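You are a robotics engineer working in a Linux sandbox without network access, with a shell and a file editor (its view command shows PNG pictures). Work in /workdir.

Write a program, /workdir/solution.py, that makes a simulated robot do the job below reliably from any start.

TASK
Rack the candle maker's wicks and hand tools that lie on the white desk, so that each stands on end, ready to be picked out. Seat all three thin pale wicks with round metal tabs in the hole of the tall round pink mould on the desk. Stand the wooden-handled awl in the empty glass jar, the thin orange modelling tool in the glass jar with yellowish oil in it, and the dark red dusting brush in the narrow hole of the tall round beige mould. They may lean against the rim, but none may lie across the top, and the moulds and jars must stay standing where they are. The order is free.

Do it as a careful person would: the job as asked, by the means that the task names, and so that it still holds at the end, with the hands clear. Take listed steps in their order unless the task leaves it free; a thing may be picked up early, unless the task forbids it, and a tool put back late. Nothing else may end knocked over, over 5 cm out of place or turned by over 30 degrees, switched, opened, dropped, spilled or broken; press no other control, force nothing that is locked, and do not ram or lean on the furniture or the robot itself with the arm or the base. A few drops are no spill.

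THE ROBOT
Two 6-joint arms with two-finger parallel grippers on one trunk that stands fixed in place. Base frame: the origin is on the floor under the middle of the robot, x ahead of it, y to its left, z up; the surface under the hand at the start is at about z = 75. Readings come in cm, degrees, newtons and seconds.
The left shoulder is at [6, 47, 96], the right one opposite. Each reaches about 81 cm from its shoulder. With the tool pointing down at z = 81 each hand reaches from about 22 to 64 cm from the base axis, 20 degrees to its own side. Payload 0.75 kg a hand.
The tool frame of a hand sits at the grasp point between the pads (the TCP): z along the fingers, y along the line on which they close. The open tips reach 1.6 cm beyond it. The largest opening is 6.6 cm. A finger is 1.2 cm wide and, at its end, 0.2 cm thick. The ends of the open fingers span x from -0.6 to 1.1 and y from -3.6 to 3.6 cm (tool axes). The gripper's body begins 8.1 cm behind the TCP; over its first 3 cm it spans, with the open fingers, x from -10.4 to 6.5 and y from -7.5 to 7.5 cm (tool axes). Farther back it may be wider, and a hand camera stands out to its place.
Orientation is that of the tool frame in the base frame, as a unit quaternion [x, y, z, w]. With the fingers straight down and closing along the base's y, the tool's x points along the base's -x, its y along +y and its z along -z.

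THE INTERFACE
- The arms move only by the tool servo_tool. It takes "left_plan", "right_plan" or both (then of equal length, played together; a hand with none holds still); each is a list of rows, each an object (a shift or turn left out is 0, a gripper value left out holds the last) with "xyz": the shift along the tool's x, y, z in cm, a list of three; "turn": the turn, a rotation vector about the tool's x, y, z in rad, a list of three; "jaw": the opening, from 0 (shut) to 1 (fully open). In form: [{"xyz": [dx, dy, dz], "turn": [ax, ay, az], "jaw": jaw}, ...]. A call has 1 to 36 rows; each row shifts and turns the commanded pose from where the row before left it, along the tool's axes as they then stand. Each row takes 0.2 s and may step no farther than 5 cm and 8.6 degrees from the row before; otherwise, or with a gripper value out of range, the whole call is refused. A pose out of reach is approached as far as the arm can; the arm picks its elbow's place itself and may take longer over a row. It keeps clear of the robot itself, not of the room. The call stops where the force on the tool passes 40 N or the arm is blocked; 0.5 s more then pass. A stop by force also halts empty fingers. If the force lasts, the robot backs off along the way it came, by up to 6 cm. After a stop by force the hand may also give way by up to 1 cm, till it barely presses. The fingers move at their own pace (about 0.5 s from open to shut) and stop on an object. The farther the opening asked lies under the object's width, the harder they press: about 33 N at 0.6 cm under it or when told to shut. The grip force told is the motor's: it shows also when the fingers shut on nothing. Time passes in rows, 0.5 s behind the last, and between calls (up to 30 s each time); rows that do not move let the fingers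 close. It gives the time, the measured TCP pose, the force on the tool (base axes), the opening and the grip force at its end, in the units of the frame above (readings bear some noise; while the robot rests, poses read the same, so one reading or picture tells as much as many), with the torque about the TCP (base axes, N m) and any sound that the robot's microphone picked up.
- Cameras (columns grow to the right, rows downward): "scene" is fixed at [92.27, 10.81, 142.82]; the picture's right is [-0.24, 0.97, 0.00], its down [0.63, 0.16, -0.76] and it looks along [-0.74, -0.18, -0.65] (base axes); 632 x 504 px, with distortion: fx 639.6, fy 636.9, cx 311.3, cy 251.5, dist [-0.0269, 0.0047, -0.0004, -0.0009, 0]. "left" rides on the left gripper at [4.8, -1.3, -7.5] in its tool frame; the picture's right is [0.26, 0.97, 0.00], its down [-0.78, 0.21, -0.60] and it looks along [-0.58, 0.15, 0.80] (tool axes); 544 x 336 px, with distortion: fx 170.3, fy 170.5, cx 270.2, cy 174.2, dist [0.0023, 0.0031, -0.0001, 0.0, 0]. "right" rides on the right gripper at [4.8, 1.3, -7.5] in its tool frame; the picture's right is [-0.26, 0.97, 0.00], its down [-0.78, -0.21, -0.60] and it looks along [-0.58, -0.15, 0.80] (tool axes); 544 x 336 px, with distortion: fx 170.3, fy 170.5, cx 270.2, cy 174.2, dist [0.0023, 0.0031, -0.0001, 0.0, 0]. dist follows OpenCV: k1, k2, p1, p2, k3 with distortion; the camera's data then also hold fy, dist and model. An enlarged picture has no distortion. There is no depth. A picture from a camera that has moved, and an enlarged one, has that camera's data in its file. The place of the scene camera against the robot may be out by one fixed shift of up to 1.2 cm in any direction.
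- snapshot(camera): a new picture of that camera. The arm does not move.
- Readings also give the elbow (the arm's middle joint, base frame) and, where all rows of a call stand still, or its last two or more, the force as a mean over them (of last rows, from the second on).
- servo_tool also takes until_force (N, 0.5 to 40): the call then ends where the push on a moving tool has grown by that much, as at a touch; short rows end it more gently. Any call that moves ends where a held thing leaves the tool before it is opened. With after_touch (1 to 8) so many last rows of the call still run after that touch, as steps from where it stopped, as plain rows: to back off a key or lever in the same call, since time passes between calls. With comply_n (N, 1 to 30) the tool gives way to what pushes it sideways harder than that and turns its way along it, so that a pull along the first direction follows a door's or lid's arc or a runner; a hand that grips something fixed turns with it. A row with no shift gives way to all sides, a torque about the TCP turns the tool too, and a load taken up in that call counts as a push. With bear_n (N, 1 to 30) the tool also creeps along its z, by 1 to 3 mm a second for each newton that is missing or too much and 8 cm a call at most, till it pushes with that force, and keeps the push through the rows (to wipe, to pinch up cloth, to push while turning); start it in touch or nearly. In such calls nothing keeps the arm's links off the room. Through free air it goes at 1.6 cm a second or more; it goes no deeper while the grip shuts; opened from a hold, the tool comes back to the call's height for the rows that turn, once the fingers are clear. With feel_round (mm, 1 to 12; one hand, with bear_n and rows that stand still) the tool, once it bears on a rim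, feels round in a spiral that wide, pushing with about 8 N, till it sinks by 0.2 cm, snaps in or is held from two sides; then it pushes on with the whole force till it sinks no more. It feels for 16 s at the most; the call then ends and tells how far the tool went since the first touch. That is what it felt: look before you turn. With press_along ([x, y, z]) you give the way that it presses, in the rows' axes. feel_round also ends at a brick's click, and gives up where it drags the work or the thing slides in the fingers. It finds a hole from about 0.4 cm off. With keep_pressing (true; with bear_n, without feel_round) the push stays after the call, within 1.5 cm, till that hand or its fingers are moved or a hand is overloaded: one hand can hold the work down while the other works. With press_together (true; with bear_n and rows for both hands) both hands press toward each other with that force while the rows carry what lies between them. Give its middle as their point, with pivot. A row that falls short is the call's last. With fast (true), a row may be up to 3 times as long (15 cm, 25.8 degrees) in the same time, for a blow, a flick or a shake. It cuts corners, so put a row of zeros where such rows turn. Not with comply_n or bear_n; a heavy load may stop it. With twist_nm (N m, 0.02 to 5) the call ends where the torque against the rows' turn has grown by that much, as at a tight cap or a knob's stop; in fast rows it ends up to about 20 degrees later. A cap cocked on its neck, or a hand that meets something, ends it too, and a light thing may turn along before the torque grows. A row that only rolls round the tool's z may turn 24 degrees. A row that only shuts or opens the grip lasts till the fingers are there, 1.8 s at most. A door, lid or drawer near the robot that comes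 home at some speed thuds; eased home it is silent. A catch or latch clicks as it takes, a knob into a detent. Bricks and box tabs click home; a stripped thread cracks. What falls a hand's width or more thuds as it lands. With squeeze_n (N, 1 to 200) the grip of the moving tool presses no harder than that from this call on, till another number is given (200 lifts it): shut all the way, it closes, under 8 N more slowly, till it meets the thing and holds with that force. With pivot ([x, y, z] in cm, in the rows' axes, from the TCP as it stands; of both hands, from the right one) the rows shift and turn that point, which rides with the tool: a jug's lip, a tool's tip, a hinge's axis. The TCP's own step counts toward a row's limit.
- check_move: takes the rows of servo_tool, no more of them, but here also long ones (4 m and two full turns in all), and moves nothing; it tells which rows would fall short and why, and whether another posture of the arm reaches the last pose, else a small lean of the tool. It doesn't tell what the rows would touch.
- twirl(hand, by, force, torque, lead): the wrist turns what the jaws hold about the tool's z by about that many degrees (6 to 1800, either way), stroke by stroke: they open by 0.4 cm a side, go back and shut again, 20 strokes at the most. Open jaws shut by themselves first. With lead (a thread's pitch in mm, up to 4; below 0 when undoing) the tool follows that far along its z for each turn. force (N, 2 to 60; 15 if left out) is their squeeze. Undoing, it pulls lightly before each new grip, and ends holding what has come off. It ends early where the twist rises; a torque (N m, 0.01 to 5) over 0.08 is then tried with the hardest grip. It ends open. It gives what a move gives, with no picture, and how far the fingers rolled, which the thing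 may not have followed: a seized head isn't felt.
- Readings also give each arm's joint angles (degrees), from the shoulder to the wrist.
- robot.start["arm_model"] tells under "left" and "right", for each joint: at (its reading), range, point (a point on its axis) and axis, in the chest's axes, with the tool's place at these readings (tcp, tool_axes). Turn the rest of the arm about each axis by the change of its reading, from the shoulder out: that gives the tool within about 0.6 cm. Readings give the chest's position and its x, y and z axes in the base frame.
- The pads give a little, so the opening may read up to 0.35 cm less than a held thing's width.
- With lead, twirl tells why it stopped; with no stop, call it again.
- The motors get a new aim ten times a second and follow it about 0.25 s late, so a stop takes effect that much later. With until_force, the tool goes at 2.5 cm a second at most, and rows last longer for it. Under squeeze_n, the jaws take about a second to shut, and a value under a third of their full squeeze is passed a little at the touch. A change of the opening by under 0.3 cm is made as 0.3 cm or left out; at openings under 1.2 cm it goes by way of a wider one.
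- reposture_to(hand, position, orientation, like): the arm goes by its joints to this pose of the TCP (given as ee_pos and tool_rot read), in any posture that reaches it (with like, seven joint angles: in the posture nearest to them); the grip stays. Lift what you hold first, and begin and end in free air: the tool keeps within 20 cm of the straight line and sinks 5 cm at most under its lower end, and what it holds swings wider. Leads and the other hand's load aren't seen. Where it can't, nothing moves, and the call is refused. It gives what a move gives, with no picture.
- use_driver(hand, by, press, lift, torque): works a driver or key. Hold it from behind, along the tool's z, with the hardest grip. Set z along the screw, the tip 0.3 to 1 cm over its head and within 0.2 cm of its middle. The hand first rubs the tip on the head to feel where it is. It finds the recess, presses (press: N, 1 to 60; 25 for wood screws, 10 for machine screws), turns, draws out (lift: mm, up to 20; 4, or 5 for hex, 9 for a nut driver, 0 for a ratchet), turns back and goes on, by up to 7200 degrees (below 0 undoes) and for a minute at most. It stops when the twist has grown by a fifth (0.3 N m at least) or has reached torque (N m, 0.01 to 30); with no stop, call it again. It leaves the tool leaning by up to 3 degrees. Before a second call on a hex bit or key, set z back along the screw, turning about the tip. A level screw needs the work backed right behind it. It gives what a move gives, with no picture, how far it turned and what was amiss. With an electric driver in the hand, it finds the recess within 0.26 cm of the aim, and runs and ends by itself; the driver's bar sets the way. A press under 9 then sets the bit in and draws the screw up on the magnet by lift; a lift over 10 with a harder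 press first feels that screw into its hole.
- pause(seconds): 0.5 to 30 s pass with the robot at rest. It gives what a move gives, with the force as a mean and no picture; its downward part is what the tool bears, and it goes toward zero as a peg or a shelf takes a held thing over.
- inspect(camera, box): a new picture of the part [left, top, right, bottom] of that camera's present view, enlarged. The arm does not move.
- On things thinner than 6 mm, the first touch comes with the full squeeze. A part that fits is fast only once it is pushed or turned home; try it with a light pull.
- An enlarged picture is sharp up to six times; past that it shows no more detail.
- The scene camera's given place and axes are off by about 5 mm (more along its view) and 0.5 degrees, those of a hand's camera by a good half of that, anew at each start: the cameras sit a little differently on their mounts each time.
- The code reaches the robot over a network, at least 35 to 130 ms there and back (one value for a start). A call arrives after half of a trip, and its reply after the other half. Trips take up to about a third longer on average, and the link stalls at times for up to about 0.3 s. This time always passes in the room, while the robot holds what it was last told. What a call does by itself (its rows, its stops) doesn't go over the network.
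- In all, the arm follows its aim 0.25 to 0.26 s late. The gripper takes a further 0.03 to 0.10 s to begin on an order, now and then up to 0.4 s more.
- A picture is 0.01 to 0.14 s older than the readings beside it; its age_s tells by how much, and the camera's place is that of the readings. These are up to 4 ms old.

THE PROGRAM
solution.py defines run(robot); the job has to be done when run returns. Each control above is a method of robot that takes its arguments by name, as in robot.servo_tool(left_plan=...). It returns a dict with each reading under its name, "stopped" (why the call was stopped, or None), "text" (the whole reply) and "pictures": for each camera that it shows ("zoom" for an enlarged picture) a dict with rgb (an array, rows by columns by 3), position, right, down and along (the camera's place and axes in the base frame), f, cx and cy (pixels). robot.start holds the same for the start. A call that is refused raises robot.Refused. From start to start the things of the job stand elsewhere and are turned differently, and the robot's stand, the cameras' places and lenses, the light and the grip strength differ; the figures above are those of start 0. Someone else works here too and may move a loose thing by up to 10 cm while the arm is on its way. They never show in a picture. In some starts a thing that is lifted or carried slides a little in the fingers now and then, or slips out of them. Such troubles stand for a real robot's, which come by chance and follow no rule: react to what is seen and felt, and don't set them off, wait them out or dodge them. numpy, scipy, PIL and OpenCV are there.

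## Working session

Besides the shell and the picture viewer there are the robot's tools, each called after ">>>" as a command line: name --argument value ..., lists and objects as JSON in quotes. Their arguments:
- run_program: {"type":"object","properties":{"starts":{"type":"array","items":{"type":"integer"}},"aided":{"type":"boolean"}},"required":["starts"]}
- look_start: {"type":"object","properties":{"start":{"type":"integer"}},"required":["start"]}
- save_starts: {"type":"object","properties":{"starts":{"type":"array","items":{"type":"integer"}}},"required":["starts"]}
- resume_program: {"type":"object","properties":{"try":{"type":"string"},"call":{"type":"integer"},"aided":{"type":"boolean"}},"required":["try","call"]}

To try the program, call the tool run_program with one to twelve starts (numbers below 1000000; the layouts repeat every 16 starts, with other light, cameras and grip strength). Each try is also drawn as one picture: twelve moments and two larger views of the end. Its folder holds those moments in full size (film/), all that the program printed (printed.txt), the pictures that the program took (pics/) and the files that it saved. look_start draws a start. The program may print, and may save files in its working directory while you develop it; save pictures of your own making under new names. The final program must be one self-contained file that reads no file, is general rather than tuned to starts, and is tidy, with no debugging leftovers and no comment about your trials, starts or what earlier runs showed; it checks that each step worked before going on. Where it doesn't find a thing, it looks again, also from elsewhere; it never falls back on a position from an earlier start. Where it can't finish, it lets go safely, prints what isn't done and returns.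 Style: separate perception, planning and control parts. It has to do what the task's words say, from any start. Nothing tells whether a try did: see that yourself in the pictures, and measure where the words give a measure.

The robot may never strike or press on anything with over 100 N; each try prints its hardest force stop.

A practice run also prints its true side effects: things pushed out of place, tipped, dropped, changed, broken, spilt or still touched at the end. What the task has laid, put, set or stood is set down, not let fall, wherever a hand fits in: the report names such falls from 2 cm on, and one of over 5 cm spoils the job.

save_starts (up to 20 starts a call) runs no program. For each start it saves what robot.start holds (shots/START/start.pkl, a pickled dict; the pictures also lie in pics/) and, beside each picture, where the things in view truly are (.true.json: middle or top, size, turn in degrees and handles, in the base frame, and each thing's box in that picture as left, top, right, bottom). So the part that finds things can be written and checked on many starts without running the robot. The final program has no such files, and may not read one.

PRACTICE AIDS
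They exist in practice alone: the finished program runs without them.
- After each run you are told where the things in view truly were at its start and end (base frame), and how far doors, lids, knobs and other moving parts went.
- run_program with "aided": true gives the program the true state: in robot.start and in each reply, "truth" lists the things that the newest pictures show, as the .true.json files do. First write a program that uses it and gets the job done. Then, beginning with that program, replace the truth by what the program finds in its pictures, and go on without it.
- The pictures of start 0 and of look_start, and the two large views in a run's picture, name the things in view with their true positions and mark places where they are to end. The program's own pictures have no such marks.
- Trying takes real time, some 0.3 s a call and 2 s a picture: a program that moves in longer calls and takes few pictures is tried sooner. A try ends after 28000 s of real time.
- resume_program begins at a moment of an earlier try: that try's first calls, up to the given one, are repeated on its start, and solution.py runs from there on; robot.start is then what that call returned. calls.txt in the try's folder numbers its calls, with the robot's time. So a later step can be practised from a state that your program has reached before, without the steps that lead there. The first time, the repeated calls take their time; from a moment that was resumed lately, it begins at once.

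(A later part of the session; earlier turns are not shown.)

```bash
cd /workdir && cat src/3_planning.py src/4_control.py
```

```text
# ======================================================================================
# Planning
# ======================================================================================

FINGERS_DOWN = np.diag([-1.0, 1.0, -1.0])
FULL_OPENING = 6.6
FINGERTIP = np.array([0.25, 0.0, 1.6])            # middle of the fingers' ends, tool axes
STAND_FRONT, STAND_TOP = 17.6, 83.3               # the board that carries the arms
TURRET, TURRET_RADIUS = (6.0, 47.0, 100.0), 11.0  # top of the left arm's base; the right one is opposite
CLUTTER_FRONT, CLUTTER_TOP = 60.0, 86.0           # the back of the desk, where other things stand
HOVER = 7.5                                       # over a grasp, for the first close look
LIFT = 11.0                                       # over a grasp, before the rod is turned
GATE, ENTRY = 2.8, 1.0                            # of a rod's foot over the mouth, for a rough and a fine aim
BACK_OFF = 6.0                                    # from a rod that was let go


class Kinematics:
    """Closed-form kinematics of one arm, with the measures from the robot's own arm model.

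    The joints are waist, shoulder, elbow, forearm roll, wrist pitch and wrist roll, with their
    signs turned so that both arms share the formulas."""

    MOVING = [0, 1, 3, 4, 5, 6]
    TOOL = np.array([[0.0, 0, 1], [0, 1, 0], [-1, 0, 0]])

    def __init__(self, start, hand):
        model = start["arm_model"][hand]
        point, axis = np.array(model["point"]), np.array(model["axis"])
        upper, fore, tool = point[3] - point[1], point[5] - point[3], model["tcp"] - point[5]
        self.hand = hand
        self.snags = []         # postures in which a step went wrong; plans shun them
        self.shoulder = point[1] + start["chest position"]
        self.upper, self.fore, self.tool = (np.linalg.norm(v) for v in (upper, fore, tool))
        self.crook = np.arccos(upper[2] / self.upper) * np.sign(upper @ fore - upper[2] * fore[2])
        self.crook -= model["at"][1] * DEG
        self.signs = np.sign([axis[0] @ UP, 1, 1, axis[4] @ fore, 1, axis[6] @ tool])
        self.low, self.high = np.array(model["range"])[self.MOVING].T * DEG
        pose, camera = read_pose(start, hand), start["pictures"][hand]
        self.camera = (camera["position"] - pose.pos) @ pose.rot
        self.gaze = unit(camera["along"] - 0.4 * np.asarray(camera["down"])) @ pose.rot     # past the fingers

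    def from_reading(self, degrees):
        return np.array(degrees)[self.MOVING] * DEG * self.signs

    def to_reading(self, joints):
        return np.insert(joints * self.signs / DEG, 2, 0.0).tolist()

    def elbow(self, joints):
        return self.shoulder + self.upper * heading(joints[..., 0], np.pi / 2 - self.crook - joints[..., 1])

    def forward(self, joints):
        waist, shoulder, elbow, roll, pitch, twist = joints.T
        fore = turn(UP, waist) @ turn(EY, shoulder + elbow - np.pi / 2)
        hand = fore @ turn(EX, roll) @ turn(EY, pitch) @ turn(EX, twist)
        return Pose(self.elbow(joints) + self.fore * fore[..., 0] + self.tool * hand[..., 0], hand @ self.TOOL)

    def inverse(self, pose, bend):
        """Joints for poses, with the wrist pitched to the side that bend (+1 or -1) gives."""
        x, y, z = (pose.pos - self.tool * pose.rot[..., 2] - self.shoulder).T
        waist, out = np.arctan2(y, x), np.hypot(x, y)
        span = np.hypot(out, z)
        cosine = (self.upper ** 2 + span ** 2 - self.fore ** 2) / (2 * self.upper * span)
        upper = np.arctan2(out, z) - np.arccos(np.clip(cosine, -1, 1))
        fore = np.arctan2(self.upper * np.cos(upper) - z, out - self.upper * np.sin(upper))
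        wrist = np.swapaxes(turn(UP, waist) @ turn(EY, fore), -1, -2) @ pose.rot @ self.TOOL.T
        return np.stack([waist, upper - self.crook, fore + np.pi / 2 - upper + self.crook,
                         np.arctan2(bend * wrist[..., 1, 0], -bend * wrist[..., 2, 0]),
                         bend * np.arccos(np.clip(wrist[..., 0, 0], -1, 1)),
                         np.arctan2(bend * wrist[..., 0, 1], bend * wrist[..., 0, 2])], -1)

    def slack(self, joints):
        """Degrees left to the nearest joint limit, to a stretched arm or to a straight wrist."""
        to_limit = np.minimum(joints - self.low, self.high - joints).min(-1)
        to_stretch = joints[..., 2] - self.crook - 20 * DEG
        to_straight = np.abs(joints[..., 4]) - 6 * DEG
        return np.minimum.reduce([to_limit, to_stretch, to_straight]) / DEG

    def hull(self, opening):
        """Points that outline the hand, in tool axes."""
        def box(*spans):
            grid = combinations(*(np.linspace(a, b, int(np.ceil((b - a) / 2.6)) + 1) for a, b in spans))
            return grid.T[np.any([(g == a) | (g == b) for g, (a, b) in zip(grid, spans)], 0)]

        parts = [box((-1.7, 3.0), (-7.5, 7.5), (-9.7, -7.6)),
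                 box((-3.2, 2.0), (-2.5, 2.5), (-22.0, -9.7)),
                 box((-10.4, -5.3), (-2.5, 2.5), (-13.5, -9.3)),
                 box(*((c - 1.2, c + 1.2) for c in self.camera + [0.4, 0, 0]))]
        for z in (1.6, 0.9, 0.2, -0.6, -1.6, -3.0, -4.5, -6.5):
            back, front, thick = (np.interp(z, (-6.5, -4.5, 1.6), sizes)
                                  for sizes in ((-1.9, -2.2, -0.2), (2.3, 2.8, 0.7), (2.4, 2.3, 0.2)))
            outer = opening / 2 + thick
            parts.append(combinations((back, (back + front) / 2, front), (-outer, 0, outer), (z,)).T)
        return np.vstack(parts)

    def body(self, pose, joints, opening):
        """Balls (middles, radii) round hand and forearm; they grow with what the readings may be off."""
        hull = self.hull(opening)
        hand = pose.pos[..., None, :] + hull @ np.swapaxes(pose.rot, -1, -2)
        wrist = (pose.pos - self.tool * pose.rot[..., 2])[..., None, :]
        share = np.linspace(0.1, 1, 8)[:, None]
        forearm = wrist + share * (self.elbow(joints)[..., None, :] - wrist)
        doubt = np.minimum(0.3 + 0.06 * np.linalg.norm(hull, axis=1), 1.2)
        return np.concatenate([hand, forearm], -2), np.r_[doubt, np.full(len(share), 4.0)]


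def clearance(balls, desk, skip=None, touching=False):
    """Least distance of the balls from the robot's stand, the desk and all on it but the rod skip.

    With touching, the fingers (the smallest balls) may come down to the desk."""
    points, radii = balls
    x, y, z = np.moveaxis(points, -1, 0)

    def corner(a, b):
        return np.hypot(np.maximum(a, 0), np.maximum(b, 0)) + np.minimum(np.maximum(a, b), 0)

    gaps = [np.where(touching & (radii < 0.6), np.inf, z - DESK_Z),
            corner(x - STAND_FRONT, z - STAND_TOP), corner(CLUTTER_FRONT - x, z - CLUTTER_TOP) + 0.5,
            corner(np.hypot(x - TURRET[0], np.abs(y) - TURRET[1]) - TURRET_RADIUS, z - TURRET[2])]
    for holder in desk.holders.values():
        aside = np.linalg.norm(points[..., :2] - holder.mouth[:2], axis=-1)
        gaps.append(corner(aside - holder.kind.radius, z - holder.mouth[2]))
    for rod in desk.lying + desk.standing():
        if rod is not skip:
            gaps.append(segment_distance(points, rod.foot, rod.head) - rod.kind.thickness / 2)
    return (np.minimum.reduce(gaps) - radii).min(-1)


def shortfall(value, wanted, scale):
    """A cost that is 0 from the wanted value up and 1 at scale under it."""
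    return (np.maximum(wanted - value, 0) / scale) ** 2


def stations_cost(kin, stations, bend, openings, desk, **contact):
    """Cost of going straight through batches of poses, infinite where the arm can't, and the joints
    at the first of them."""
    joints = np.array([kin.inverse(pose, bend) for pose in stations])
    slack = kin.slack(joints).min(0)
    swing = np.abs(np.diff(joints, axis=0)).max((0, 2), initial=0.0)
    able = (slack > 4) & (swing < 70 * DEG)
    room = np.full(len(slack), -np.inf)
    if able.any():
        room[able] = np.min([clearance(kin.body(pose.pick(able), q[able], opening), desk, **contact)
                             for pose, q, opening in zip(stations, joints, openings)], 0)
    cost = shortfall(slack, 18, 10) + shortfall(room, 0.8, 0.5) + shortfall(room, 2.5, 3) + 0.5 * swing ** 2
    for snag in kin.snags:
        cost += 3 * np.exp(-np.sum((joints[0] - snag) ** 2, -1) / 0.5)
    return np.where(room > -0.3, cost, np.inf), joints[0]


def sight_gap(balls, eye, target):
    """How far the balls stay from the line of sight."""
    return (segment_distance(balls[0], target, eye) - balls[1]).min(-1)


class Grasp(NamedTuple):
    cost: float
    hand: str
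    rod: Rod
    style: np.ndarray       # grip distance, side of the hand toward the foot, slant, roll
    pose: Pose
    joints: np.ndarray      # hovering over it


class Seating(NamedTuple):
    cost: float
    axis: np.ndarray        # of the rod
    joints: np.ndarray      # at the gate
    gate: np.ndarray        # three places of the rod's foot, from the holder's mouth
    entry: np.ndarray
    seat: np.ndarray
    away: np.ndarray        # the hand's way out


def grasp_pose(rod, style):
    """The pose with the open fingers round the lying rod and down on the desk."""
    grip, side, slant, roll = style
    along = unit(level(rod.axis))
    square = np.c_[-along, np.cross(UP, along), -UP] @ turn(UP, (1 - side) * np.pi / 2)
    rot = turn(along, roll * DEG) @ turn(np.cross(UP, along), slant * DEG) @ square
    tip_height = 0.45 * np.abs(rot[..., 2, 0]) + (rod.kind.opening / 2 + 0.2) * np.abs(rot[..., 2, 1])
    point = rod.at(grip)
    beyond = (DESK_Z + tip_height - point[..., 2]) / rot[..., 2, 2]
    return Pose(point + beyond[..., None] * rot[..., 2] - rot @ FINGERTIP, rot)


def grasp_options(kin, rod, original, desk):
    """The ways for one hand to take the rod, the cheapest first."""
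    kind = rod.kind
    slants = (-10, 0, 5, 10, 20) if kind.tab else (-10, 0, 10, 18, 25, 32)
    styles = combinations(kind.grips, (1, -1), slants, (0, -5, 5, -10, 10, -16, 16))
    poses = grasp_pose(rod, styles)
    stations = [poses.shifted(height * UP) for height in (HOVER, 5, 2.5, 0, LIFT)]
    openings = [FULL_OPENING] + [kind.opening] * 4
    cost, joints = stations_cost(kin, stations, 1, openings, desk, skip=original, touching=True)
    grip, _, slant, roll = styles
    cost += 0.25 * np.abs(grip - kind.grips[0]) + ((slant - kind.slant) / 20) ** 2 + (roll / 10) ** 2
    return [Grasp(cost[i], kin.hand, rod, styles[:, i], poses.pick(i), joints[i])
            for i in np.argsort(cost) if np.isfinite(cost[i])]


def plan_seating(kin, held, desk, eye, step=15):
    """The best way to stand the held rod (in tool axes) in its holder, in sight of the eye."""
    kind, holder = held.kind, desk.holders[held.kind.holder]
    spin, way, bend = combinations(np.arange(0, 360, step) * DEG, np.arange(0, 360, 2 * step) * DEG, (1, -1))
    axis = heading(way, (90 - kind.lean) * DEG)
    rot = turn_between(UP, axis) @ turn(UP, spin) @ turn_between(held.axis, UP)
    seat = kind.seat * heading(way) + (holder.kind.floor - holder.kind.height) * UP
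    mates = desk.mates(kind)
    back = unit(-level(rot[..., 2]))
    entry = max(kind.seat, 0) * heading(way) + ENTRY * UP
    gate = level(entry) + GATE * UP + (2.0 if mates else 0.0) * unit(heading(way) + 0.5 * back)
    away = unit(back + 0.35 * UP)
    seated = Pose(holder.mouth + seat - rot @ held.foot, rot)
    above = seated.shifted(entry - seat)
    stations = [seated.shifted(gate - seat), above, seated, seated.shifted(BACK_OFF * away)]
    cost, joints = stations_cost(kin, stations, bend, [kind.release] * 4, desk)
    able = np.isfinite(cost)
    if not able.any():
        return None
    balls = kin.body(above.pick(able), joints[able], 0.0)
    cost[able] += 2 * np.minimum(shortfall(sight_gap(balls, eye, holder.mouth + 3 * UP), 2.5, 2), 1)
    if kind.count > 1:      # they go round the hole, so that the last place is left on the hand's side
        sides = [unit(level(mate.foot)) for mate in mates] + [back] * (len(mates) < kind.count - 1)
        cost += sum(2 * (np.sum(heading(way) * side, -1) - np.cos(2 * np.pi / kind.count)) ** 2 for side in sides)
    else:
        cost += 0.3 * (1 - heading(way) @ EX)
    track = np.r_[np.linspace(gate, entry, 5), np.linspace(entry, seat, 5)]
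    for mate in mates:
        cost += shortfall(segment_distance(track, mate.foot, mate.head), kind.tab + 0.5, 0.25).mean(0)
    best = np.argmin(cost)
    return Seating(cost[best], axis[best], joints[best], gate[best], entry[best], seat[best], away[best])


def plan_grasp(kins, rod, desk, eye):
    """The grasp that serves best both to take the rod and to stand it in its holder."""
    best = None
    for kin, way in itertools.product(kins, [rod, rod.reversed()] if rod.kind.reversible else [rod]):
        tried = set()
        for grasp in grasp_options(kin, way, rod, desk):
            hold = tuple(grasp.style[1:3])
            if hold in tried or (best and grasp.cost >= best.cost):
                continue
            tried.add(hold)
            seating = plan_seating(kin, way.in_tool(grasp.pose), desk, eye, step=30)
            if seating:
                cost = grasp.cost + seating.cost + 0.1 * np.abs(seating.joints - grasp.joints).sum()
                if not best or cost < best.cost:
                    best = grasp._replace(cost=cost)
    return best


def plan_viewpoint(kin, target, desk, other, eyes, steepness=36):
    """Joints from which the hand's camera sees the target past the other arm's balls, and from
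    another side than the eyes that already look at it."""
    toward = np.arctan2(*(kin.shoulder - target)[1::-1])
    azimuth, elevation, distance, roll, bend = combinations(
        toward + np.arange(-90, 91, 15) * DEG, (steepness + np.array([-9, 0, 9, 20])) * DEG, (27, 33, 40),
        np.array([0, 180]) * DEG, (1, -1))
    outward = heading(azimuth, elevation)
    rot = (turn(outward, roll) @ turn(UP, azimuth + np.pi) @ turn(EY, elevation) @ kin.TOOL
           @ turn_between(kin.gaze, UP))
    camera = target + distance[:, None] * outward
    poses = Pose(camera - rot @ kin.camera, rot)
    cost, joints = stations_cost(kin, [poses], bend, [FULL_OPENING], desk)
    cost += 0.03 * distance + ((elevation - steepness * DEG) / (25 * DEG)) ** 2 + 0.1 * np.abs(joints[:, 3:]).sum(1)
    for eye in eyes:
        cost += 4 * (outward @ unit(eye - target)) ** 4
    for i in np.flatnonzero(np.isfinite(cost)):
        balls = kin.body(poses.pick(i), joints[i], FULL_OPENING)
        apart = balls_apart(balls, other)
        cost[i] += shortfall(apart, 8, 2) + shortfall(clearance(balls, desk), 4, 2) if apart > 3 else np.inf
        cost[i] += 5 * np.minimum(shortfall(sight_gap(other, camera[i], target), 2.5, 2), 1)
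        for rod in desk.standing():
            if np.linalg.norm(level(rod.foot - target)) > 4:
                stem = rod.at(np.linspace(0, rod.kind.length, 12))
                cost[i] += shortfall(sight_gap((stem, 0.5), camera[i], target), 3, 2.5)
    return joints[np.argmin(cost)] if np.isfinite(cost).any() else None


def plan_rest(kin, eye):
    """Joints with which the arm hides the least of the desk from the eye and is out of the other's way."""
    side = np.sign(kin.shoulder[1])
    pos = combinations((8, 16, 24, 32, 40), side * np.array([24, 32, 42, 52, 60]), (102, 110)).T
    poses = Pose(pos, np.tile(FINGERS_DOWN, (len(pos), 1, 1)))
    cost, joints = stations_cost(kin, [poses], 1, [FULL_OPENING], Desk())
    cost += shortfall(np.linalg.norm(level(pos - kin.shoulder), axis=1), 22, 1)
    cost += 0.02 * np.linalg.norm(pos - [24, side * 32, 102], axis=1)
    spots = combinations(np.arange(22, 60, 4), np.arange(-46, 42, 4), (DESK_Z + 2,)).T[:, None]
    for i in np.flatnonzero(cost < 10):
        cost[i] += 0.2 * np.sum(sight_gap(kin.body(poses.pick(i), joints[i], FULL_OPENING), eye, spots) < 1.5)
    return joints[np.argmin(cost)]


def balls_apart(a, b):
    gaps = np.linalg.norm(a[0][..., ::2, None, :] - b[0][::2], axis=-1)
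    return (gaps - a[1][::2, None] - b[1][::2]).min()


def plan_transit(kin, start, goal, opening, desk, other, held=None):
    """Joints along a free way between two postures. The wrist turns evenly while the tool goes
    straight over the desk, in an arch no higher than it needs."""
    ends = kin.forward(np.array([start, goal])).pos
    best, best_room = None, -np.inf
    for rise, pull in ((0, 0), (4, 0), (8, 0), (13, 0), (8, 8), (19, 0), (13, 14)):
        steps = max(np.abs(goal - start).max() / (5 * DEG), (np.linalg.norm(ends[1] - ends[0]) + 3 * rise) / 2.5)
        share = np.linspace(0, 1, int(steps) + 3)[:, None]
        bulge = rise * UP + pull * unit(level(kin.shoulder - ends.mean(0)))
        done = share * share * (3 - 2 * share) if rise else share
        track = ends[0] + done * (ends[1] - ends[0]) + np.sin(np.pi * share) * bulge
        joints = start + done * (goal - start)
        for _ in range(8):
            pos = kin.forward(joints).pos
            slope = np.stack([(kin.forward(joints + 1e-4 * e).pos - pos) / 1e-4 for e in np.eye(6)[:3]], -1)
            across = np.swapaxes(slope, 1, 2)
            change = np.linalg.solve(across @ slope + 20 * np.eye(3), across @ (track - pos)[..., None])
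            joints[:, :3] += np.clip(change[..., 0], -0.2, 0.2)
            joints[:, 2] = np.clip(joints[:, 2], kin.crook + 20 * DEG, kin.high[2] - 5 * DEG)
        poses = kin.forward(joints)
        points, radii = kin.body(poses, joints, opening)
        if held:
            stem = held.at(np.linspace(0, held.kind.length, 8))
            points = np.concatenate([points, poses.pos[:, None] + stem @ np.swapaxes(poses.rot, 1, 2)], 1)
            radii = np.r_[radii, np.full(len(stem), 1.0)]
        room = clearance((points, radii), desk)
        wanted = np.minimum(2.5, np.minimum(room[0] + 15 * share, room[-1] + 15 * (1 - share)) - 0.3)[:, 0]
        spare = min((room - wanted).min(), balls_apart((points[::2], radii), other) - 3)
        if spare > best_room:
            best, best_room = joints, spare
        if spare >= 0:
            break
    return best



# ======================================================================================
# Control
# ======================================================================================

MAX_ROWS = 36


def read_pose(reply, hand):
    return Pose(np.array(reply[f"{hand}_ee_pos"], float), Rotation.from_quat(reply[f"{hand}_tool_rot"]).as_matrix())


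def turn_vector(a, b):
    """The rotation vector from the axes a to b, in the axes a."""
    return Rotation.from_matrix(np.swapaxes(a, -1, -2) @ b).as_rotvec()


class Arm:
    """Moves one arm. Rows build on the commanded pose, which the soft joints trail, so that pose
    is kept beside the measured one."""

    def __init__(self, robot, hand):
        self.robot, self.hand = robot, hand
        self.kin = Kinematics(robot.start, hand)
        self.reply = robot.start
        self.command = self.pose

    @property
    def pose(self):
        return read_pose(self.reply, self.hand)

    @property
    def joints(self):
        return self.kin.from_reading(self.reply[f"{self.hand}_joint angles"])

    @property
    def gap(self):
        return self.reply[f"{self.hand}_finger_gap"]

    @property
    def holding(self):
        """Whether something keeps the shut jaws apart."""
        return self.gap > 0.03

    @property
    def push(self):
        return self.reply[f"{self.hand}_ft_force"][2]

    @property
    def eye(self):
        return self.pose.pos + self.pose.rot @ self.kin.camera

    def body(self):
        return self.kin.body(self.pose, self.joints, self.gap)

    def _call(self, control, **arguments):
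        try:
            self.reply = control(**arguments)
        except self.robot.Refused as refusal:
            raise Setback(str(refusal)) from refusal
        if self.reply["stopped"]:
            self.command = self.pose
            raise Setback(self.reply["stopped"])

    def _plan(self, poses):
        rows = [{"xyz": ((b.pos - a.pos) @ a.rot).tolist(), "turn": turn_vector(a.rot, b.rot).tolist()}
                for a, b in zip([self.command] + poses, poses)]
        return {f"{self.hand}_plan": rows}

    def follow(self, poses):
        """Commands the poses one after the other, a row each."""
        for first in range(0, len(poses), MAX_ROWS):
            part = poses[first:first + MAX_ROWS]
            self._call(self.robot.servo_tool, **self._plan(part))
            self.command, pose = part[-1], self.pose
            if (np.linalg.norm(pose.pos - self.command.pos) > 3.0
                    or np.linalg.norm(turn_vector(pose.rot, self.command.rot)) > 8 * DEG):
                self.command = pose
                raise Setback(f"the {self.hand} arm fell short of its aim")

    def shift(self, by, rot=None, step=2.0):
        """Moves the commanded pose along a straight line, and turns it to rot."""
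        start = self.command
        twist = turn_vector(start.rot, start.rot if rot is None else rot)
        rows = int(max(np.linalg.norm(by) / step, np.linalg.norm(twist) / (6 * DEG))) + 1
        self.follow([Pose(start.pos + share * by, start.rot @ turn(twist, share))
                     for share in np.arange(1, rows + 1) / rows])

    def move(self, pose, step=2.0):
        self.shift(pose.pos - self.command.pos, pose.rot, step)

    def settle(self, target, point=np.zeros(3), within=0.12, tries=3):
        """Brings a point of the tool to the target by its readings, making up for friction and sag."""
        for _ in range(tries):
            error = target - self.pose.pos - self.pose.rot @ point
            if np.linalg.norm(error * [1, 1, 0.5]) < within:
                return
            self.shift(error, step=1.0)

    def travel(self, joints):
        """Follows a way given in joint angles, in rows of a gentle pace."""
        poses = self.kin.forward(joints)
        effort = np.max([np.linalg.norm(np.diff(poses.pos, axis=0), axis=1) / 3.5,
                         np.linalg.norm(turn_vector(poses.rot[:-1], poses.rot[1:]), axis=1) / (7.5 * DEG),
                         np.abs(np.diff(joints, axis=0)).max(1) / (9 * DEG)], 0)
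        spent = np.r_[0, np.cumsum(effort + 1e-6)]
        marks = np.linspace(0, spent[-1], int(spent[-1]) + 2)[1:]
        poses = self.kin.forward(np.array([np.interp(marks, spent, column) for column in joints.T]).T)
        poses = [poses.pick(i) for i in range(len(marks))]
        outline = poses[::-(len(poses) // MAX_ROWS + 1)][::-1]
        if f"{self.hand} hand would fall short" in self.robot.check_move(**self._plan(outline)):
            raise Setback(f"the {self.hand} arm can't go that way")
        self.follow(poses)
        if np.abs(self.joints - joints[-1]).max() > 45 * DEG:
            self.reposture(joints[-1])

    def reposture(self, joints):
        pose = self.kin.forward(joints)
        self._call(self.robot.reposture_to, hand=self.hand, position=pose.pos.tolist(),
                   orientation=Rotation.from_matrix(pose.rot).as_quat().tolist(), like=self.kin.to_reading(joints))
        self.command = pose

    def commanded_joints(self):
        return min((self.kin.inverse(self.command, bend) for bend in (1, -1)),
                   key=lambda joints: np.abs(joints - self.joints).sum())

    def set_jaws(self, opening, wait=0):
        self._call(self.robot.servo_tool, **{f"{self.hand}_plan": [{"jaw": opening / FULL_OPENING}] + [{}] * wait})

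    def feel_down(self, target, beyond, point=np.zeros(3), step=0.3):
        """Lowers a point of the tool in steps over the target, at most so far beyond it. Tells
        whether it met something on the way; the hand then rests on that without pressing."""
        def place():
            return self.pose.pos + self.pose.rot @ point

        stalls = 0
        while place()[2] > target[2] - beyond + step / 2:
            before, push = place(), self.push
            self.shift(0.5 * level(target - before) - step * UP)
            stalls = stalls + 1 if before[2] - place()[2] < 0.25 * step else 0
            pressing = self.push > (10 if stalls > 1 else max(push + 6, 12) if stalls else 22)
            if pressing or self.pose.pos[2] - self.command.pos[2] > 2.2:
                self.shift(self.pose.pos - self.command.pos)
                return True
        return False
```

```bash
cd /workdir && cat src/5_job.py
```

```text
# ======================================================================================
# The job
# ======================================================================================

ROUNDS, SEATING_TRIES = 22, 5
FAIR_COST = 8.0             # a rod whose grasp costs more waits for the others
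LOOKOUTS = ((36, 36), (50, 22), (34, 12), (46, -2))     # for the left hand; the right one's are opposite


class Job:
    """Surveys the desk, racks one rod, checks it, and begins again."""

    def __init__(self, robot):
        self.arms = {hand: Arm(robot, hand) for hand in HANDS}
        self.eyes = Eyes(robot)
        self.desk = Desk()
        self.rests = {hand: plan_rest(arm.kin, self.eyes.scene.place) for hand, arm in self.arms.items()}
        self.held = None        # the rod that is being carried, in its hand's tool axes
        self.misses = 0         # picks that have failed in a row

    # Getting about

    def other(self, arm):
        return next(each for each in self.arms.values() if each is not arm)

    def go_to(self, arm, joints, held=None):
        start = arm.commanded_joints()
        if np.abs(start - joints).max() > 0.5 * DEG:
            arm.travel(plan_transit(arm.kin, start, joints, arm.gap, self.desk, self.other(arm).body(), held))

    def rest(self, *arms, held=None):
        """Parks the arms; one that is hindered first draws up and toward its place."""
        for arm in arms:
            goal = self.rests[arm.hand]
            for attempt in range(3):
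                with contextlib.suppress(Setback):
                    if attempt:
                        arm.shift(4 * UP + 4 * unit(level(arm.kin.forward(goal).pos - arm.pose.pos)))
                    self.go_to(arm, goal, held)
                    break

    @staticmethod
    @contextlib.contextmanager
    def trying(arm, joints):
        """Marks the posture as one to shun if the step fails."""
        try:
            yield
        except Setback:
            arm.kin.snags.append(joints)
            raise

    def watch(self, arm, target, eyes=(), **options):
        """Points the hand's camera at the target, and tells where the camera is."""
        joints = plan_viewpoint(arm.kin, target, self.desk, self.other(arm).body(), eyes, **options)
        if joints is None:
            raise Setback(f"the {arm.hand} hand finds no place to look from")
        with self.trying(arm, joints):
            arm.set_jaws(FULL_OPENING)
            self.go_to(arm, joints)

    def anchor(self, by):
        """Shifts all that is known, and the scene camera with it, to agree with the working hand."""
        self.desk.shift(by)
        self.eyes.scene.place = self.eyes.scene.place + by

    # Finding things

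    def take_in(self, camera):
        """Adds what the camera shows to what has been seen in this survey."""
        plan = self.eyes.plan(camera)
        for kind, holder in find_holders(plan, self.desk).items():
            if not self.sees(kind):
                self.desk.holders[kind] = holder
        self.desk.lying += [rod for rod in find_rods(plan, self.desk) if not any(
            known.kind is rod.kind and np.linalg.norm(known.middle - rod.middle) < 5 for known in self.desk.lying)]

    def sees(self, holder_kind):
        return holder_kind in self.desk.holders and self.desk.holders[holder_kind].score > 0

    def survey(self, arms):
        """Looks at the desk anew: with the scene camera, and then, for as long as the caller asks
        for more, with the arms' cameras from over each part of it."""
        self.desk.lying = []
        for holder in self.desk.holders.values():
            holder.score = 0.0
        self.take_in("scene")
        if len(self.desk.holders) == len(HOLDER_KINDS):
            yield
        for arm in arms:
            for x, y in LOOKOUTS:
                with contextlib.suppress(Setback):
                    self.watch(arm, np.array([x, y if arm.hand == "left" else -y, DESK_Z]), steepness=69)
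                    self.take_in(arm.hand)
            self.rest(arm)
        yield

    def choose(self):
        """The grasp for the next rod, or None. After several misses, every camera has its say first."""
        kins, best = [arm.kin for arm in self.arms.values()], None
        for _ in self.survey(self.arms.values()):
            best = None
            for kind, rod in itertools.product(self.desk.wanted(), self.desk.lying):
                if rod.kind is kind and self.sees(kind.holder) and not (best and best.cost < FAIR_COST):
                    grasp = plan_grasp(kins, rod, self.desk, self.eyes.scene.place)
                    best = min(filter(None, (best, grasp)), key=lambda each: each.cost, default=None)
            if best and self.misses < 3:
                break
        return best

    def recount(self, kind, expected, arm, in_place):
        """Looks what stands in the kind's holder, from more sides if it is less than expected.
        The arm's camera helps; it may be in place already."""
        holder = self.desk.holders[kind.holder]
        top = holder.at(kind.length - 2) + 0.2 * kind.length * np.array([EX, -EX, EY, -EY])
        views, eyes = [], []
        for look in range(4):
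            camera = arm.hand if look else "scene"
            if look > in_place:
                self.watch(arm, holder.mouth + 2.5 * UP, eyes)
            eyes.append(arm.eye if look else self.eyes.scene.place)
            views += filter(None, [self.eyes.holder(camera, holder, top)])
            if look >= in_place and views:
                found = find_standing(views, kind, holder, expected)
                if len(found) == expected or look == 3:
                    self.desk.racked = [rod for rod in self.desk.racked if rod.kind is not kind]
                    self.desk.racked += [rod.shifted(-holder.mouth) for rod in found]
                    return

    # Picking up and putting back

    def pick(self, arm, grasp):
        """Pinches the rod and lifts it. Gives the pose in which it was taken."""
        kind, rod = grasp.rod.kind, grasp.rod
        self.go_to(arm, grasp.joints)
        arm.set_jaws(FULL_OPENING)
        for _ in range(3):
            before, rod = rod, self.eyes.lying(arm.hand, rod, 4.0)
            off = level(rod.middle - before.middle)
            self.anchor(off)
            pose = grasp_pose(rod, grasp.style)
            arm.move(pose.shifted(HOVER * UP))
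            if np.linalg.norm(off) < 1.0:
                break
        else:
            raise Setback(f"the looks at the {kind.name} disagree")
        arm.set_jaws(kind.opening)
        try:
            arm.move(pose.shifted(2.2 * UP))
            arm.settle(pose.pos + 2.0 * UP, within=0.25, tries=1)
            near = self.eyes.lying(arm.hand, rod, 1.2)
            along = unit(level(rod.axis))       # from so near, its ends may be out of sight
            rod = near.shifted(along * (along @ (rod.middle - near.middle)))
            pose = grasp_pose(rod, grasp.style)
            arm.shift(pose.pos + 0.9 * UP - arm.pose.pos, step=0.6)
            if not arm.feel_down(pose.pos, 1.8):
                raise Setback("the fingers did not meet the desk")
            taken = arm.pose
            held = rod.shifted((taken.pos[2] - pose.pos[2]) * UP).in_tool(taken)
            arm.set_jaws(0.0, wait=1)
            if not arm.holding:
                arm.set_jaws(kind.opening)
                raise Setback(f"the jaws missed the {kind.name}")
        except Setback:
            arm.shift(HOVER * UP)
            raise
        self.held = Rod(kind, held.foot * [1, 0, 1], unit(held.axis * [1, 0, 1]))
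        self.desk.lying.remove(min(self.desk.lying, key=lambda lying: np.linalg.norm(lying.middle - rod.middle)))
        return taken

    def put_back(self, arm, taken):
        """Lays the held rod down where it was taken."""
        self.go_to(arm, arm.kin.inverse(taken.shifted(LIFT * UP), 1), self.held)
        arm.move(taken.shifted(2.0 * UP))
        arm.feel_down(taken.pos + 0.2 * UP, 0.0)
        arm.set_jaws(self.held.kind.opening, wait=1)
        self.held = None
        arm.shift(HOVER * UP)

    # Standing it in its holder

    def measure(self, arm, wary, rough):
        """Finds the held rod against its holder, from as many sides as it takes. If wary, it breaks
        off when the scene camera loses sight of the holder, which may have been moved."""
        kind, helper = self.held.kind, self.other(arm)
        holder, expected = self.desk.holders[kind.holder], self.held.in_base(arm.pose)
        allowed = 1.0 if rough else 0.3 * (holder.kind.hole - kind.tab)
        rod, sightings, eyes = expected, [], []
        for look in range(4):
            if look > (0 if rough else 1):
                self.watch(helper, holder.mouth + 2.5 * UP, eyes)
            view = self.eyes.holder(helper.hand if look else "scene", holder, [rod.foot, rod.at(kind.body[1] - 2)])
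            if wary and not look and not view:
                raise Setback(f"the {holder.kind.name} is no longer seen in its place")
            sighting = view and sight_held(view.without(self.desk.standing() if rough else []), rod,
                                           3.0 if rough else 1.2, 0.05 if look else 0.01)
            if look or sighting:
                eyes.append(helper.eye if look else view.place)
            if sighting:
                sightings.append(sighting)
                rod, doubt = fuse(sightings, expected, holder.mouth)
                if len(sightings) > 1 and doubt < allowed:
                    off = level(expected.at(kind.grips[0]) - rod.at(kind.grips[0]))
                    self.anchor(off)
                    self.held = rod.shifted(off).in_tool(arm.pose)
                    return
        raise Setback(f"the {kind.name} can't be made out over the {holder.kind.name}")

    def present(self, arm, plan, foot):
        """Brings the held rod upright as planned, with its foot at that place from the holder's mouth."""
        target = self.desk.holders[self.held.kind.holder].mouth + foot
        pose = arm.pose
        change = turn_between(pose.rot @ self.held.axis, plan.axis)
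        arm.shift(target - change @ pose.rot @ self.held.foot - pose.pos, change @ arm.command.rot, step=0.7)
        arm.settle(target, self.held.foot)

    def seat(self, arm, wary):
        """Stands the held rod in its holder and lets go."""
        kind = self.held.kind
        holder = self.desk.holders[kind.holder]
        plan = plan_seating(arm.kin, self.held, self.desk, self.eyes.scene.place)
        if not plan:
            raise Setback(f"the {arm.hand} hand finds no way to the {holder.kind.name}")

        def foot():
            return self.held.in_base(arm.pose).foot - holder.mouth

        with self.trying(arm, plan.joints):
            self.go_to(arm, plan.joints, self.held)
            self.measure(arm, wary, rough=True)
            if self.held.in_base(arm.pose).axis @ plan.axis < np.cos(10 * DEG):
                raise Setback(f"the {kind.name} has turned in the fingers")
            self.present(arm, plan, plan.gate)
            try:
                for _ in range(3):
                    self.present(arm, plan, plan.entry)
                    self.measure(arm, wary, rough=False)
                    if np.linalg.norm(level(foot() - plan.entry)) < 0.25 * holder.kind.hole:
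                        break
                arm.settle(holder.mouth + plan.entry, self.held.foot)
                arm.feel_down(holder.mouth + plan.seat, 0.0, self.held.foot, step=0.5)
                if foot()[2] > plan.seat[2] + 1.3:
                    raise Setback(f"the {kind.name} caught on its way in")
            except Setback:
                arm.shift((plan.gate[2] - foot()[2]) * UP, step=1.0)
                raise
        self.desk.racked.append(self.held.in_base(arm.pose).shifted(-holder.mouth))
        self.held = None
        arm.set_jaws(kind.release, wait=2)
        arm.shift(BACK_OFF * plan.away, step=1.0)

    def rack(self, grasp):
        """Takes a rod to its holder. If it won't go in, it is laid down again."""
        arm, kind = self.arms[grasp.hand], grasp.rod.kind
        helper = self.other(arm)
        self.misses += 1
        with self.trying(arm, grasp.joints):
            taken = self.pick(arm, grasp)
        self.misses, wary = 0, True
        for attempt in range(SEATING_TRIES + 2):
            try:
                if not attempt:
                    arm.shift(LIFT * UP + max(30 - taken.pos[0], 0) * EX)
                else:
                    self.rest(helper)
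                    self.rest(arm, held=self.held)
                    before = self.desk.holders[kind.holder].mouth
                    any(self.sees(kind.holder) for _ in self.survey([helper]))
                    wary = np.linalg.norm(self.desk.holders[kind.holder].mouth - before) > 0.5
                if attempt < SEATING_TRIES and self.sees(kind.holder):
                    self.seat(arm, wary)
                else:
                    arm.kin.snags.append(grasp.joints)
                    self.put_back(arm, taken)
            except Setback as setback:
                print(f"Trying again: {setback}")
                self.held = self.held if arm.holding else None
            if not self.held:
                break
        self.rest(arm)
        self.recount(kind, len(self.desk.mates(kind)), helper, in_place=True)

    # The whole

    def confirm(self):
        """Looks whether all still stands as it was left."""
        for _ in self.survey(self.arms.values()):
            if all(map(self.sees, HOLDER_KINDS)):
                break
        for kind in ROD_KINDS:
            arm = self.arms["left" if self.desk.holders[kind.holder].mouth[1] > 0 else "right"]
            self.recount(kind, kind.count, arm, in_place=False)
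            self.rest(arm)

    def run(self):
        for _ in range(ROUNDS):
            self.rest(*self.arms.values())
            try:
                if not self.desk.wanted():
                    self.confirm()
                grasp = self.desk.wanted() and self.choose()
                if not grasp:
                    break
                self.rack(grasp)
            except Setback as setback:
                print(f"Trying again: {setback}")
        self.rest(*self.arms.values())
        for kind in self.desk.wanted():
            print(f"Not done: {kind.count - len(self.desk.mates(kind))} {kind.name} not seen "
                  f"standing in the {kind.holder.name}.")
        if not self.desk.wanted():
            print("All wicks and tools stand in their holders.")


def run(robot):
    Job(robot).run()
```

```bash
cd /workdir && sed -n 125,205p src/2_perception.py; cat dev/debug.py; cat dev/lib.py; cat dev/see.py; cat dev/build.sh
```

```text
    place = tiles[0].place
    f = PLAN_DETAIL * (place[2] - DESK_Z)
    row, column = PLAN_DETAIL * (place[:2] - low)
    matrix = np.array([[f, 0, column], [0, f, row], [0, 0, 1]]) @ np.array([EY, EX, -UP])
    size = tuple(int(n) for n in PLAN_DETAIL * np.subtract(high, low)[::-1])
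    total = 0
    for tile in tiles:
        across, down = (np.clip(np.minimum(np.arange(n), np.arange(n)[::-1]) - 3, 0, 40) for n in tile.size)
        weight = np.outer(down, across).astype(np.float32)
        total = total + cv2.warpPerspective(np.dstack([tile.rgb * weight[..., None], weight]),
                                            matrix @ np.linalg.inv(tile.matrix), size)
    return View(total[..., :3] / np.maximum(total[..., 3:], 1e-3), place, matrix, tiles[0].tint)


def arc(middle, first, second, radius, degrees):
    """Points round a batch of middles, from the direction first toward second."""
    angle = np.asarray(degrees)[:, None] * DEG
    return middle[:, None] + radius * (np.cos(angle) * first[:, None] + np.sin(angle) * second[:, None])


def rod_scores(view, rods, sunk=0.0):
    """How well each of a batch of rods shows in the view, but for a length that is sunk in a holder.

    Its body must stand out by its colour and stop at its ends, and the rest must show its outline."""
    kind = rods.kind
    side = unit(np.cross(rods.axis, rods.foot - view.place))

    def beside(distances, offsets):
        return rods.at(distances)[:, None] + np.asarray(offsets)[..., None] * side[:, None, None]

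    start, end = max(kind.body[0], sunk), kind.body[1]
    near_ends = np.r_[start + 0.2, start + 0.5, end - 0.5, end - 0.2]
    past_ends = np.r_[start - 0.2, start - 0.6, end + 0.6, end + 0.2]
    distances = np.r_[near_ends, past_ends, np.linspace(start + 1, end - 1, 11)]
    radius = kind.radius(np.clip(distances, start, end))
    strip = beside(distances, [-radius - 0.2, radius + 0.2, 0 * radius, -radius / 2, radius / 2])
    colour = view.sample(view.layer(likeness, kind.colour), strip)
    contrast = np.tanh(1.5 * np.maximum(colour[:, 2:].mean(1) - colour[:, :2].max(1), 0))
    if kind.tab:
        # An edge may pass through the pale colour, but only a stem differs from both sides alike.
        left, right, inside = np.moveaxis(view.sample(view.layer(tones), strip[:, :3]) * [0.15, 1, 1], 1, 0)
        contrast *= ramp(np.sum(unit(inside - left) * unit(inside - right), -1), -0.2, 0.3)
        across = view.sample(view.layer(tones), beside(np.zeros(1), kind.tab * np.c_[[-0.65, 0.65, -1.6, 1.6]]))
        rest = view.outline(arc(rods.foot, side, np.cross(side, rods.axis), kind.tab, np.arange(0, 361, 30)))
        rest = rest.mean(1) + 0.5 * np.tanh(4 * np.linalg.norm(across[:, :2] - across[:, 2:], axis=-1).min((1, 2)))
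    else:
        bare = np.linspace(*((end, kind.length - 0.3) if end < kind.length else (0.5, start)), 8)
        rest = view.outline(beside(bare, np.outer([-1, 1], kind.radius(bare)))).mean((1, 2))
    covered = 1 - view.sample(view.layer(shown), rods.at(distances[8:]))
    body = np.maximum(contrast[:, 8:], 0.3 * covered).mean(1)
    ends = contrast[:, :4].mean(1) - contrast[:, 4:8].mean(1)
    return body * (0.85 if sunk else 0.7 + 0.3 * rest) + 0.25 * ends


def holder_scores(view, holders):
    """How well each of a batch of holders shows in the view, by its outline and its mouth."""
    kind, mouth = holders.kind, holders.mouth
    left = unit(np.cross(holders.axis, mouth - view.place))
    far = np.cross(left, holders.axis)
    all_round = np.arange(0, 361, 20)

    def ring(radius, degrees=all_round, middle=mouth):
        return arc(middle, far, left, radius, degrees)

    drops = np.linspace(0.5, 0.8 * kind.height, 6)[:, None] * holders.axis[..., None, None, :]
    flanks = view.outline(ring(kind.radius, (-95, 95))[:, :, None] - drops).mean((1, 2))
    if kind.glass:
        rim = np.mean([view.outline(ring(1.015 * radius)) for radius in (kind.hole, kind.radius)], (0, 2))
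        return rim + 0.3 * flanks
    hole = 0
    for width in (0.15, 0.35, 0.6):
        inner, outer = (view.sample(view.layer(tones), ring(kind.hole + by, all_round[1:]))[..., 0] for by in (-width, width))
        hole += np.tanh((outer - inner) / 0.3).mean(1) / 3
    face = ring(0.75 * kind.radius, all_round[1:])
    face = np.minimum(view.sample(view.layer(likeness, kind.colour), face), 1).mean(1)
    return face * (0.9 * hole + 0.2 * flanks)


def best_fit(view, scores, vary, reach, step, rounds=3):
    """The thing that shows best among vary(offsets), on a grid of offsets and then on finer ones.


# ---- development wrapper
import pickle,traceback,time as _time
np.set_printoptions(precision=2,suppress=True,linewidth=200)
NAMES={'tabbed wick':WICK,'wooden awl':AWL,'orange modelling tool':MODELLING_TOOL,'dusting brush':BRUSH}
class Rec:
    def __init__(s,robot): s.r=robot;s.start=robot.start;s.Refused=robot.Refused;s.aided='truth' in robot.start;s.n=0;s.c=0;s.t=0;s.log=[];s.fits=[]
    def __getattr__(s,name):
        def call(**k):
            s.c+=1;r=getattr(s.r,name)(**k)
            if 'time_s' in r: s.t=r['time_s']
            if r.get('pictures'): s.n+=1
            if name=='reposture_to': L('REPOSTURE')
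            if name=='check_move' and any('fall short' in a for a in r): L('CHECK',r['text'][:400])
            return r
        return call
R=None
def L(*a): print('%4.0f c%d'%(R.t,R.c),*a,flush=True)
def draw_rod(im,v,r,c=(0,0,255)):
    s=np.linspace(0,r.kind.length,40);side=unit(np.cross(r.axis,r.foot-v.place));Q=r.kind.radius(s)[:,None]+(0.15 if r.kind.tab else 0)
    P=v.project(np.r_[r.at(s)+Q*side,(r.at(s)-Q*side)[::-1]]);cv2.polylines(im,[np.int32(P*16)],True,c,1,cv2.LINE_AA,4)
    P=v.project(arc(r.foot[None],side[None],np.cross(side,r.axis)[None],r.kind.tab or .1,np.arange(0,360,20))[0]);cv2.polylines(im,[np.int32(P*16)],True,(0,200,0),1,cv2.LINE_AA,4)
def draw_holder(im,v,h,c=(0,0,255)):
    for r,z in((h.kind.hole,0),(h.kind.radius,0),(h.kind.radius,h.kind.height)):
        for p in v.project(h.mouth-z*UP+r*heading(np.arange(0,360,10)*DEG)): cv2.circle(im,tuple(np.int32(p*16)),12,c,-1,cv2.LINE_AA,4)
def plain(x): return ('rod',x.kind.name,x.foot,x.axis) if isinstance(x,Rod) else ('holder',x.kind.name,x.mouth) if isinstance(x,Holder) else [plain(y) for y in x] if isinstance(x,(list,tuple)) else x
def save(tag,v,rods=(),holders=(),text='',args=()):
    im=np.ascontiguousarray(np.clip(v.rgb,0,255).astype(np.uint8))
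    for r in rods: draw_rod(im,v,r)
    for h in holders: draw_holder(im,v,h)
    cv2.putText(im,'c%d %s %s'%(R.c,tag,text),(4,22),0,0.7,(255,0,0),2)
    R.log.append(dict(tag=tag,c=R.c,n=getattr(v,'n',R.n),place=v.place,matrix=v.matrix,tint=v.tint,args=plain(args),jpg=cv2.imencode('.jpg',im[...,::-1],[1,80])[1]))
def wrap(owner,name):
    def deco(f):
        g=globals()[name] if owner is None else getattr(owner,name)
        h=lambda *a,**k:f(g,*a,**k)
        globals().__setitem__(name,h) if owner is None else setattr(owner,name,h)
    return deco
def truth(kind,near):
    T=R.snapshot(camera='scene')['truth']
    nm={PINK_MOULD:'tall pink tulip mould',BEIGE_MOULD:'tall rosebud mould'}.get(kind.holder,'empty candle jar')
    h=min([np.array(o['centre']) for o in T if o['name']==nm],key=lambda c:np.linalg.norm(c-near),default=near);h=np.r_[h[:2],75+kind.holder.height]
    return h,[(np.array(o['centre'])-h,o['tilt'],o['foot_top_z'][0]) for o in T if NAMES.get(o['name']) is kind and o['centre'][2]>77]
@wrap(Eyes,'_part')
def _(g,*a): v=g(*a);v.n=R.n;return v
@wrap(Eyes,'look')
def _(g,*a): R.v=g(*a);return R.v
@wrap(Eyes,'plan')
def _(g,*a): n=R.n;R.v=g(*a);R.v.n=(n+1,R.n);return R.v
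@wrap(None,'fit_lying')
def _(g,*a): R.fit=g(*a);return R.fit
@wrap(None,'best_fit')
def _(g,*a,**k): f=g(*a,**k);R.fits=R.fits[-1:]+[f];return f
@wrap(Eyes,'lying')
def _(g,s,hand,rod,reach):
    try: return g(s,hand,rod,reach)
    finally: f=R.fit;save('close',R.v,[f],text='%.2f'%f.score,args=(rod,reach));L('  close %.2f'%f.score,(f.middle-rod.middle)[:2],'%.1f'%np.degrees(np.cross(rod.axis,f.axis)[2]))
@wrap(None,'pin')
def _(g,v,h,reach):
    p=g(v,h,reach);f=R.fits[0];R.pin='%.2f %.1f'%(R.fits[1].score,np.linalg.norm(f.mouth-h.mouth));R.h=h
    save('pin' if p else 'nopin',p or v,[],[h if p else f],R.pin,(h,reach))
    if not p: L('  NOPIN',reach,R.pin)
    return p
@wrap(None,'fit_held')
def _(g,v,rod,reach):
    f=g(v,rod,reach);save('held',v,[f],[R.h],'%.2f pin %s'%(f.score,R.pin),(rod,reach));L('    held %.2f'%f.score,f.foot-rod.foot,'pin',R.pin);return f
@wrap(None,'fuse')
def _(g,*a): R.fused=g(*a);return R.fused
@wrap(None,'find_standing')
def _(g,views,kind,h,most):
    F=g(views,kind,h,most)
    for v in views: save('stand',v,F,[h],' '.join('%.2f'%f.score for f in F),(h,most))
    L('  standing %d/%d views %d'%(len(F),most,len(views)),*['%.2f %s t%.0f'%(f.score,(f.at(kind.length/2)-h.mouth).round(1),np.degrees(np.arccos(f.axis[2]))) for f in F])
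    if R.aided: L('      true',*['%s t%s f%s'%t for t in truth(kind,h.mouth)[1]])
    return F
@wrap(Job,'measure')
def _(g,s,arm,wary,rough):
    g(s,arm,wary,rough);k=s.held.kind;h=s.desk.holders[k.holder];rod=s.held.in_base(arm.pose);o=''
    if R.aided:
        m,T=truth(k,h.mouth);c=rod.at(k.length/2)-h.mouth
        if T: t=min(T,key=lambda t:np.linalg.norm(t[0]-c));o='ERR %s true tilt %s anchor %s'%(c-t[0],t[1] if k.tab else '',(h.mouth-m)[:2].round(1))
    L('  measured','rough' if rough else 'fine',rod.foot-h.mouth,'doubt %.2f mis %.1f tilt %.1f'%(R.fused[1],R.fused[0].score,np.degrees(np.arccos(rod.axis[2]))),o)
@wrap(Job,'take_in')
def _(g,s,cam):
    g(s,cam);d=s.desk;save('plan',R.v,d.lying+d.standing(),d.holders.values(),cam)
    L('survey',cam,*['%s %.2f %s'%(k.name[0],h.score,h.mouth[:2].round(1)) for k,h in d.holders.items()],'|',*['%s %.2f %s'%(r.kind.name[0],r.score,r.middle[:2].round()) for r in d.lying])
@wrap(Job,'rack')
def _(g,s,x): L('RACK',x.rod.kind.name,x.rod.middle,'%.1f'%x.cost,x.hand,x.style,(x.joints/DEG).round());g(s,x)
@wrap(None,'plan_seating')
def _(g,*a,**k):
    p=g(*a,**k)
    if p and not k: L('  seating %.1f'%p.cost,(p.joints/DEG).round(),p.seat,'away',p.away)
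    return p
@wrap(Arm,'feel_down')
def _(g,s,target,beyond,point=np.zeros(3),step=0.3):
    m=g(s,target,beyond,point,step);L('  feel',m,s.pose.pos+s.pose.rot@point-target);return m
@wrap(Arm,'set_jaws')
def _(g,s,o,wait=0):
    b=s.gap;g(s,o,wait)
    if wait: L('  jaws',b,'->',s.gap)
def run(robot):
    global R
    R=Rec(robot);t=_time.process_time()
    with open('out.txt','w') as f, contextlib.redirect_stdout(f):
        try: Job(R).run()
        except Exception: print('CRASH',traceback.format_exc())
        L('end; cpu %.0f'%(_time.process_time()-t))
    pickle.dump(R.log,open('log.pkl','wb'))
    print(''.join(l[:110] for l in open('out.txt') if l[0].isalpha())[-700:])
import sys,time,glob;sys.path.insert(0,'/workdir/dev')
from data import *
exec(compile(''.join(open('/workdir/'+f).read() for f in ['src/1_head.py','dev/truth.py','src/2_perception.py','src/3_planning.py','src/4_control.py']),'all','exec'))
def sheet(ims,cols,out,w=None):
    ims=[np.clip(i,0,255).astype(np.uint8) for i in ims];ims=[np.dstack([i]*3) if i.ndim==2 else i for i in ims]
    if w: ims=[cv2.resize(i,(w,i.shape[0]*w//i.shape[1]),interpolation=cv2.INTER_AREA) for i in ims]
    H=max(i.shape[0] for i in ims);W=max(i.shape[1] for i in ims);R=-(-len(ims)//cols);o=np.zeros((R*H,cols*W,3),np.uint8)
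    for k,i in enumerate(ims): o[k//cols*H:k//cols*H+i.shape[0],k%cols*W:k%cols*W+i.shape[1]]=i
    cv2.imwrite(out,o[...,::-1])
def label(im,t,y=22,s=0.7):
    im=np.ascontiguousarray(np.clip(im,0,255).astype(np.uint8));cv2.putText(im,str(t),(4,y),0,s,(255,0,0),2);return im
def wide_tint(d,cam):
    import json
    f='%s/pics/000_%s'%(d,cam)
    p=json.load(open(f+'.json'));p=p.get('camera',p) if isinstance(p.get('camera'),dict) else p
    return View.of(dict(p,rgb=cv2.imread(f+'.png')[...,::-1])).tint
def centre(r): return r.at(r.kind.length/2)
def draw_rod(im,v,r,c=(0,0,255)):
    s=np.linspace(0,r.kind.length,40);side=unit(np.cross(r.axis,r.foot-v.place));R=r.kind.radius(s)[:,None]+(0.15 if r.kind.tab else 0)
    P=v.project(np.r_[r.at(s)+R*side,(r.at(s)-R*side)[::-1]]);cv2.polylines(im,[np.int32(P*16)],True,c,1,cv2.LINE_AA,4)
    P=v.project(arc(r.foot[None],side[None],np.cross(side,r.axis)[None],r.kind.tab or .1,np.arange(0,360,20))[0]);cv2.polylines(im,[np.int32(P*16)],True,(0,200,0),1,cv2.LINE_AA,4)
def draw_holder(im,v,h,c=(0,0,255)):
    for r,z in((h.kind.hole,0),(h.kind.radius,0),(h.kind.radius,h.kind.height)):
        P=v.project(h.mouth-z*UP+r*heading(np.arange(0,360,10)*DEG))
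        for p in P: cv2.circle(im,tuple(np.int32(p*16)),12,c,-1,cv2.LINE_AA,4)
KINDS={k.name:k for k in ROD_KINDS+HOLDER_KINDS}
def thing(x): return x if not isinstance(x,(list,tuple)) else Rod(KINDS[x[1]],x[2],x[3]) if len(x) and isinstance(x[0],str) and x[0]=='rod' else Holder(KINDS[x[1]],x[2]) if len(x) and isinstance(x[0],str) else [thing(y) for y in x]
def log(run):
    d=glob.glob('/workdir/runs/'+run)[0];L=pickle.load(open(d+'/log.pkl','rb'))
    F=sorted([f for f in glob.glob(d+'/pics/*.png') if not os.path.basename(f).startswith('000')],key=lambda f:int(os.path.basename(f).split('_')[0]))
    for e in L: e['F']=F;e['run']=os.path.basename(d)
    return L
def view_of(e):
    import json
    if isinstance(e['n'],tuple):
        T=[]
        for f in e['F'][e['n'][0]-1:e['n'][1]]:
            if 'zoom' not in f: continue
            p=json.load(open(f[:-4]+'.json'));p=p['camera'] if isinstance(p.get('camera'),dict) else p
            T.append(View.of(dict(p,rgb=cv2.imread(f)[...,::-1]),e['tint']).but(place=e['place']))
        return plan_view(T,DESK_SPOTS.min(0)[:2]-6,DESK_SPOTS.max(0)[:2]+6)
    return View(cv2.imread(e['F'][e['n']-1])[...,::-1].astype(np.float32),e['place'],e['matrix'],e['tint'])
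import sys,pickle,glob,cv2,numpy as np
# see.py runs expr(tag,c) cols width [slice]
ims=[]
for r in sys.argv[1].split(','):
  for d in sorted(glob.glob('/workdir/runs/'+r)):
    L=pickle.load(open(glob.glob(d+'/**/log.pkl',recursive=True)[0],'rb'))
    I=[cv2.imdecode(e['jpg'],1) for e in L if eval(sys.argv[2],dict(e))]
    if len(sys.argv)>5: I=eval('I['+sys.argv[5]+']')
    for i in I: cv2.putText(i,d.split('/')[-1],(4,46),0,0.6,(0,0,255),2)
    ims+=I
cols,w=int(sys.argv[3]),int(sys.argv[4])
ims=[cv2.resize(i,(w,i.shape[0]*w//i.shape[1]),interpolation=cv2.INTER_AREA) for i in ims]
H=max(i.shape[0] for i in ims);o=np.zeros((-(-len(ims)//cols)*H,cols*w,3),np.uint8)
for k,i in enumerate(ims): o[k//cols*H:k//cols*H+i.shape[0],k%cols*w:k%cols*w+w]=i
cv2.imwrite('/workdir/tmp/a.png',o);print(len(ims),o.shape)
cd /workdir; cat src/1_head.py src/2_perception.py src/3_planning.py src/4_control.py src/5_job.py > solution.py
[ "$1" = final ] || cat dev/debug.py >> solution.py
python -c "exec(open('solution.py').read())"
```

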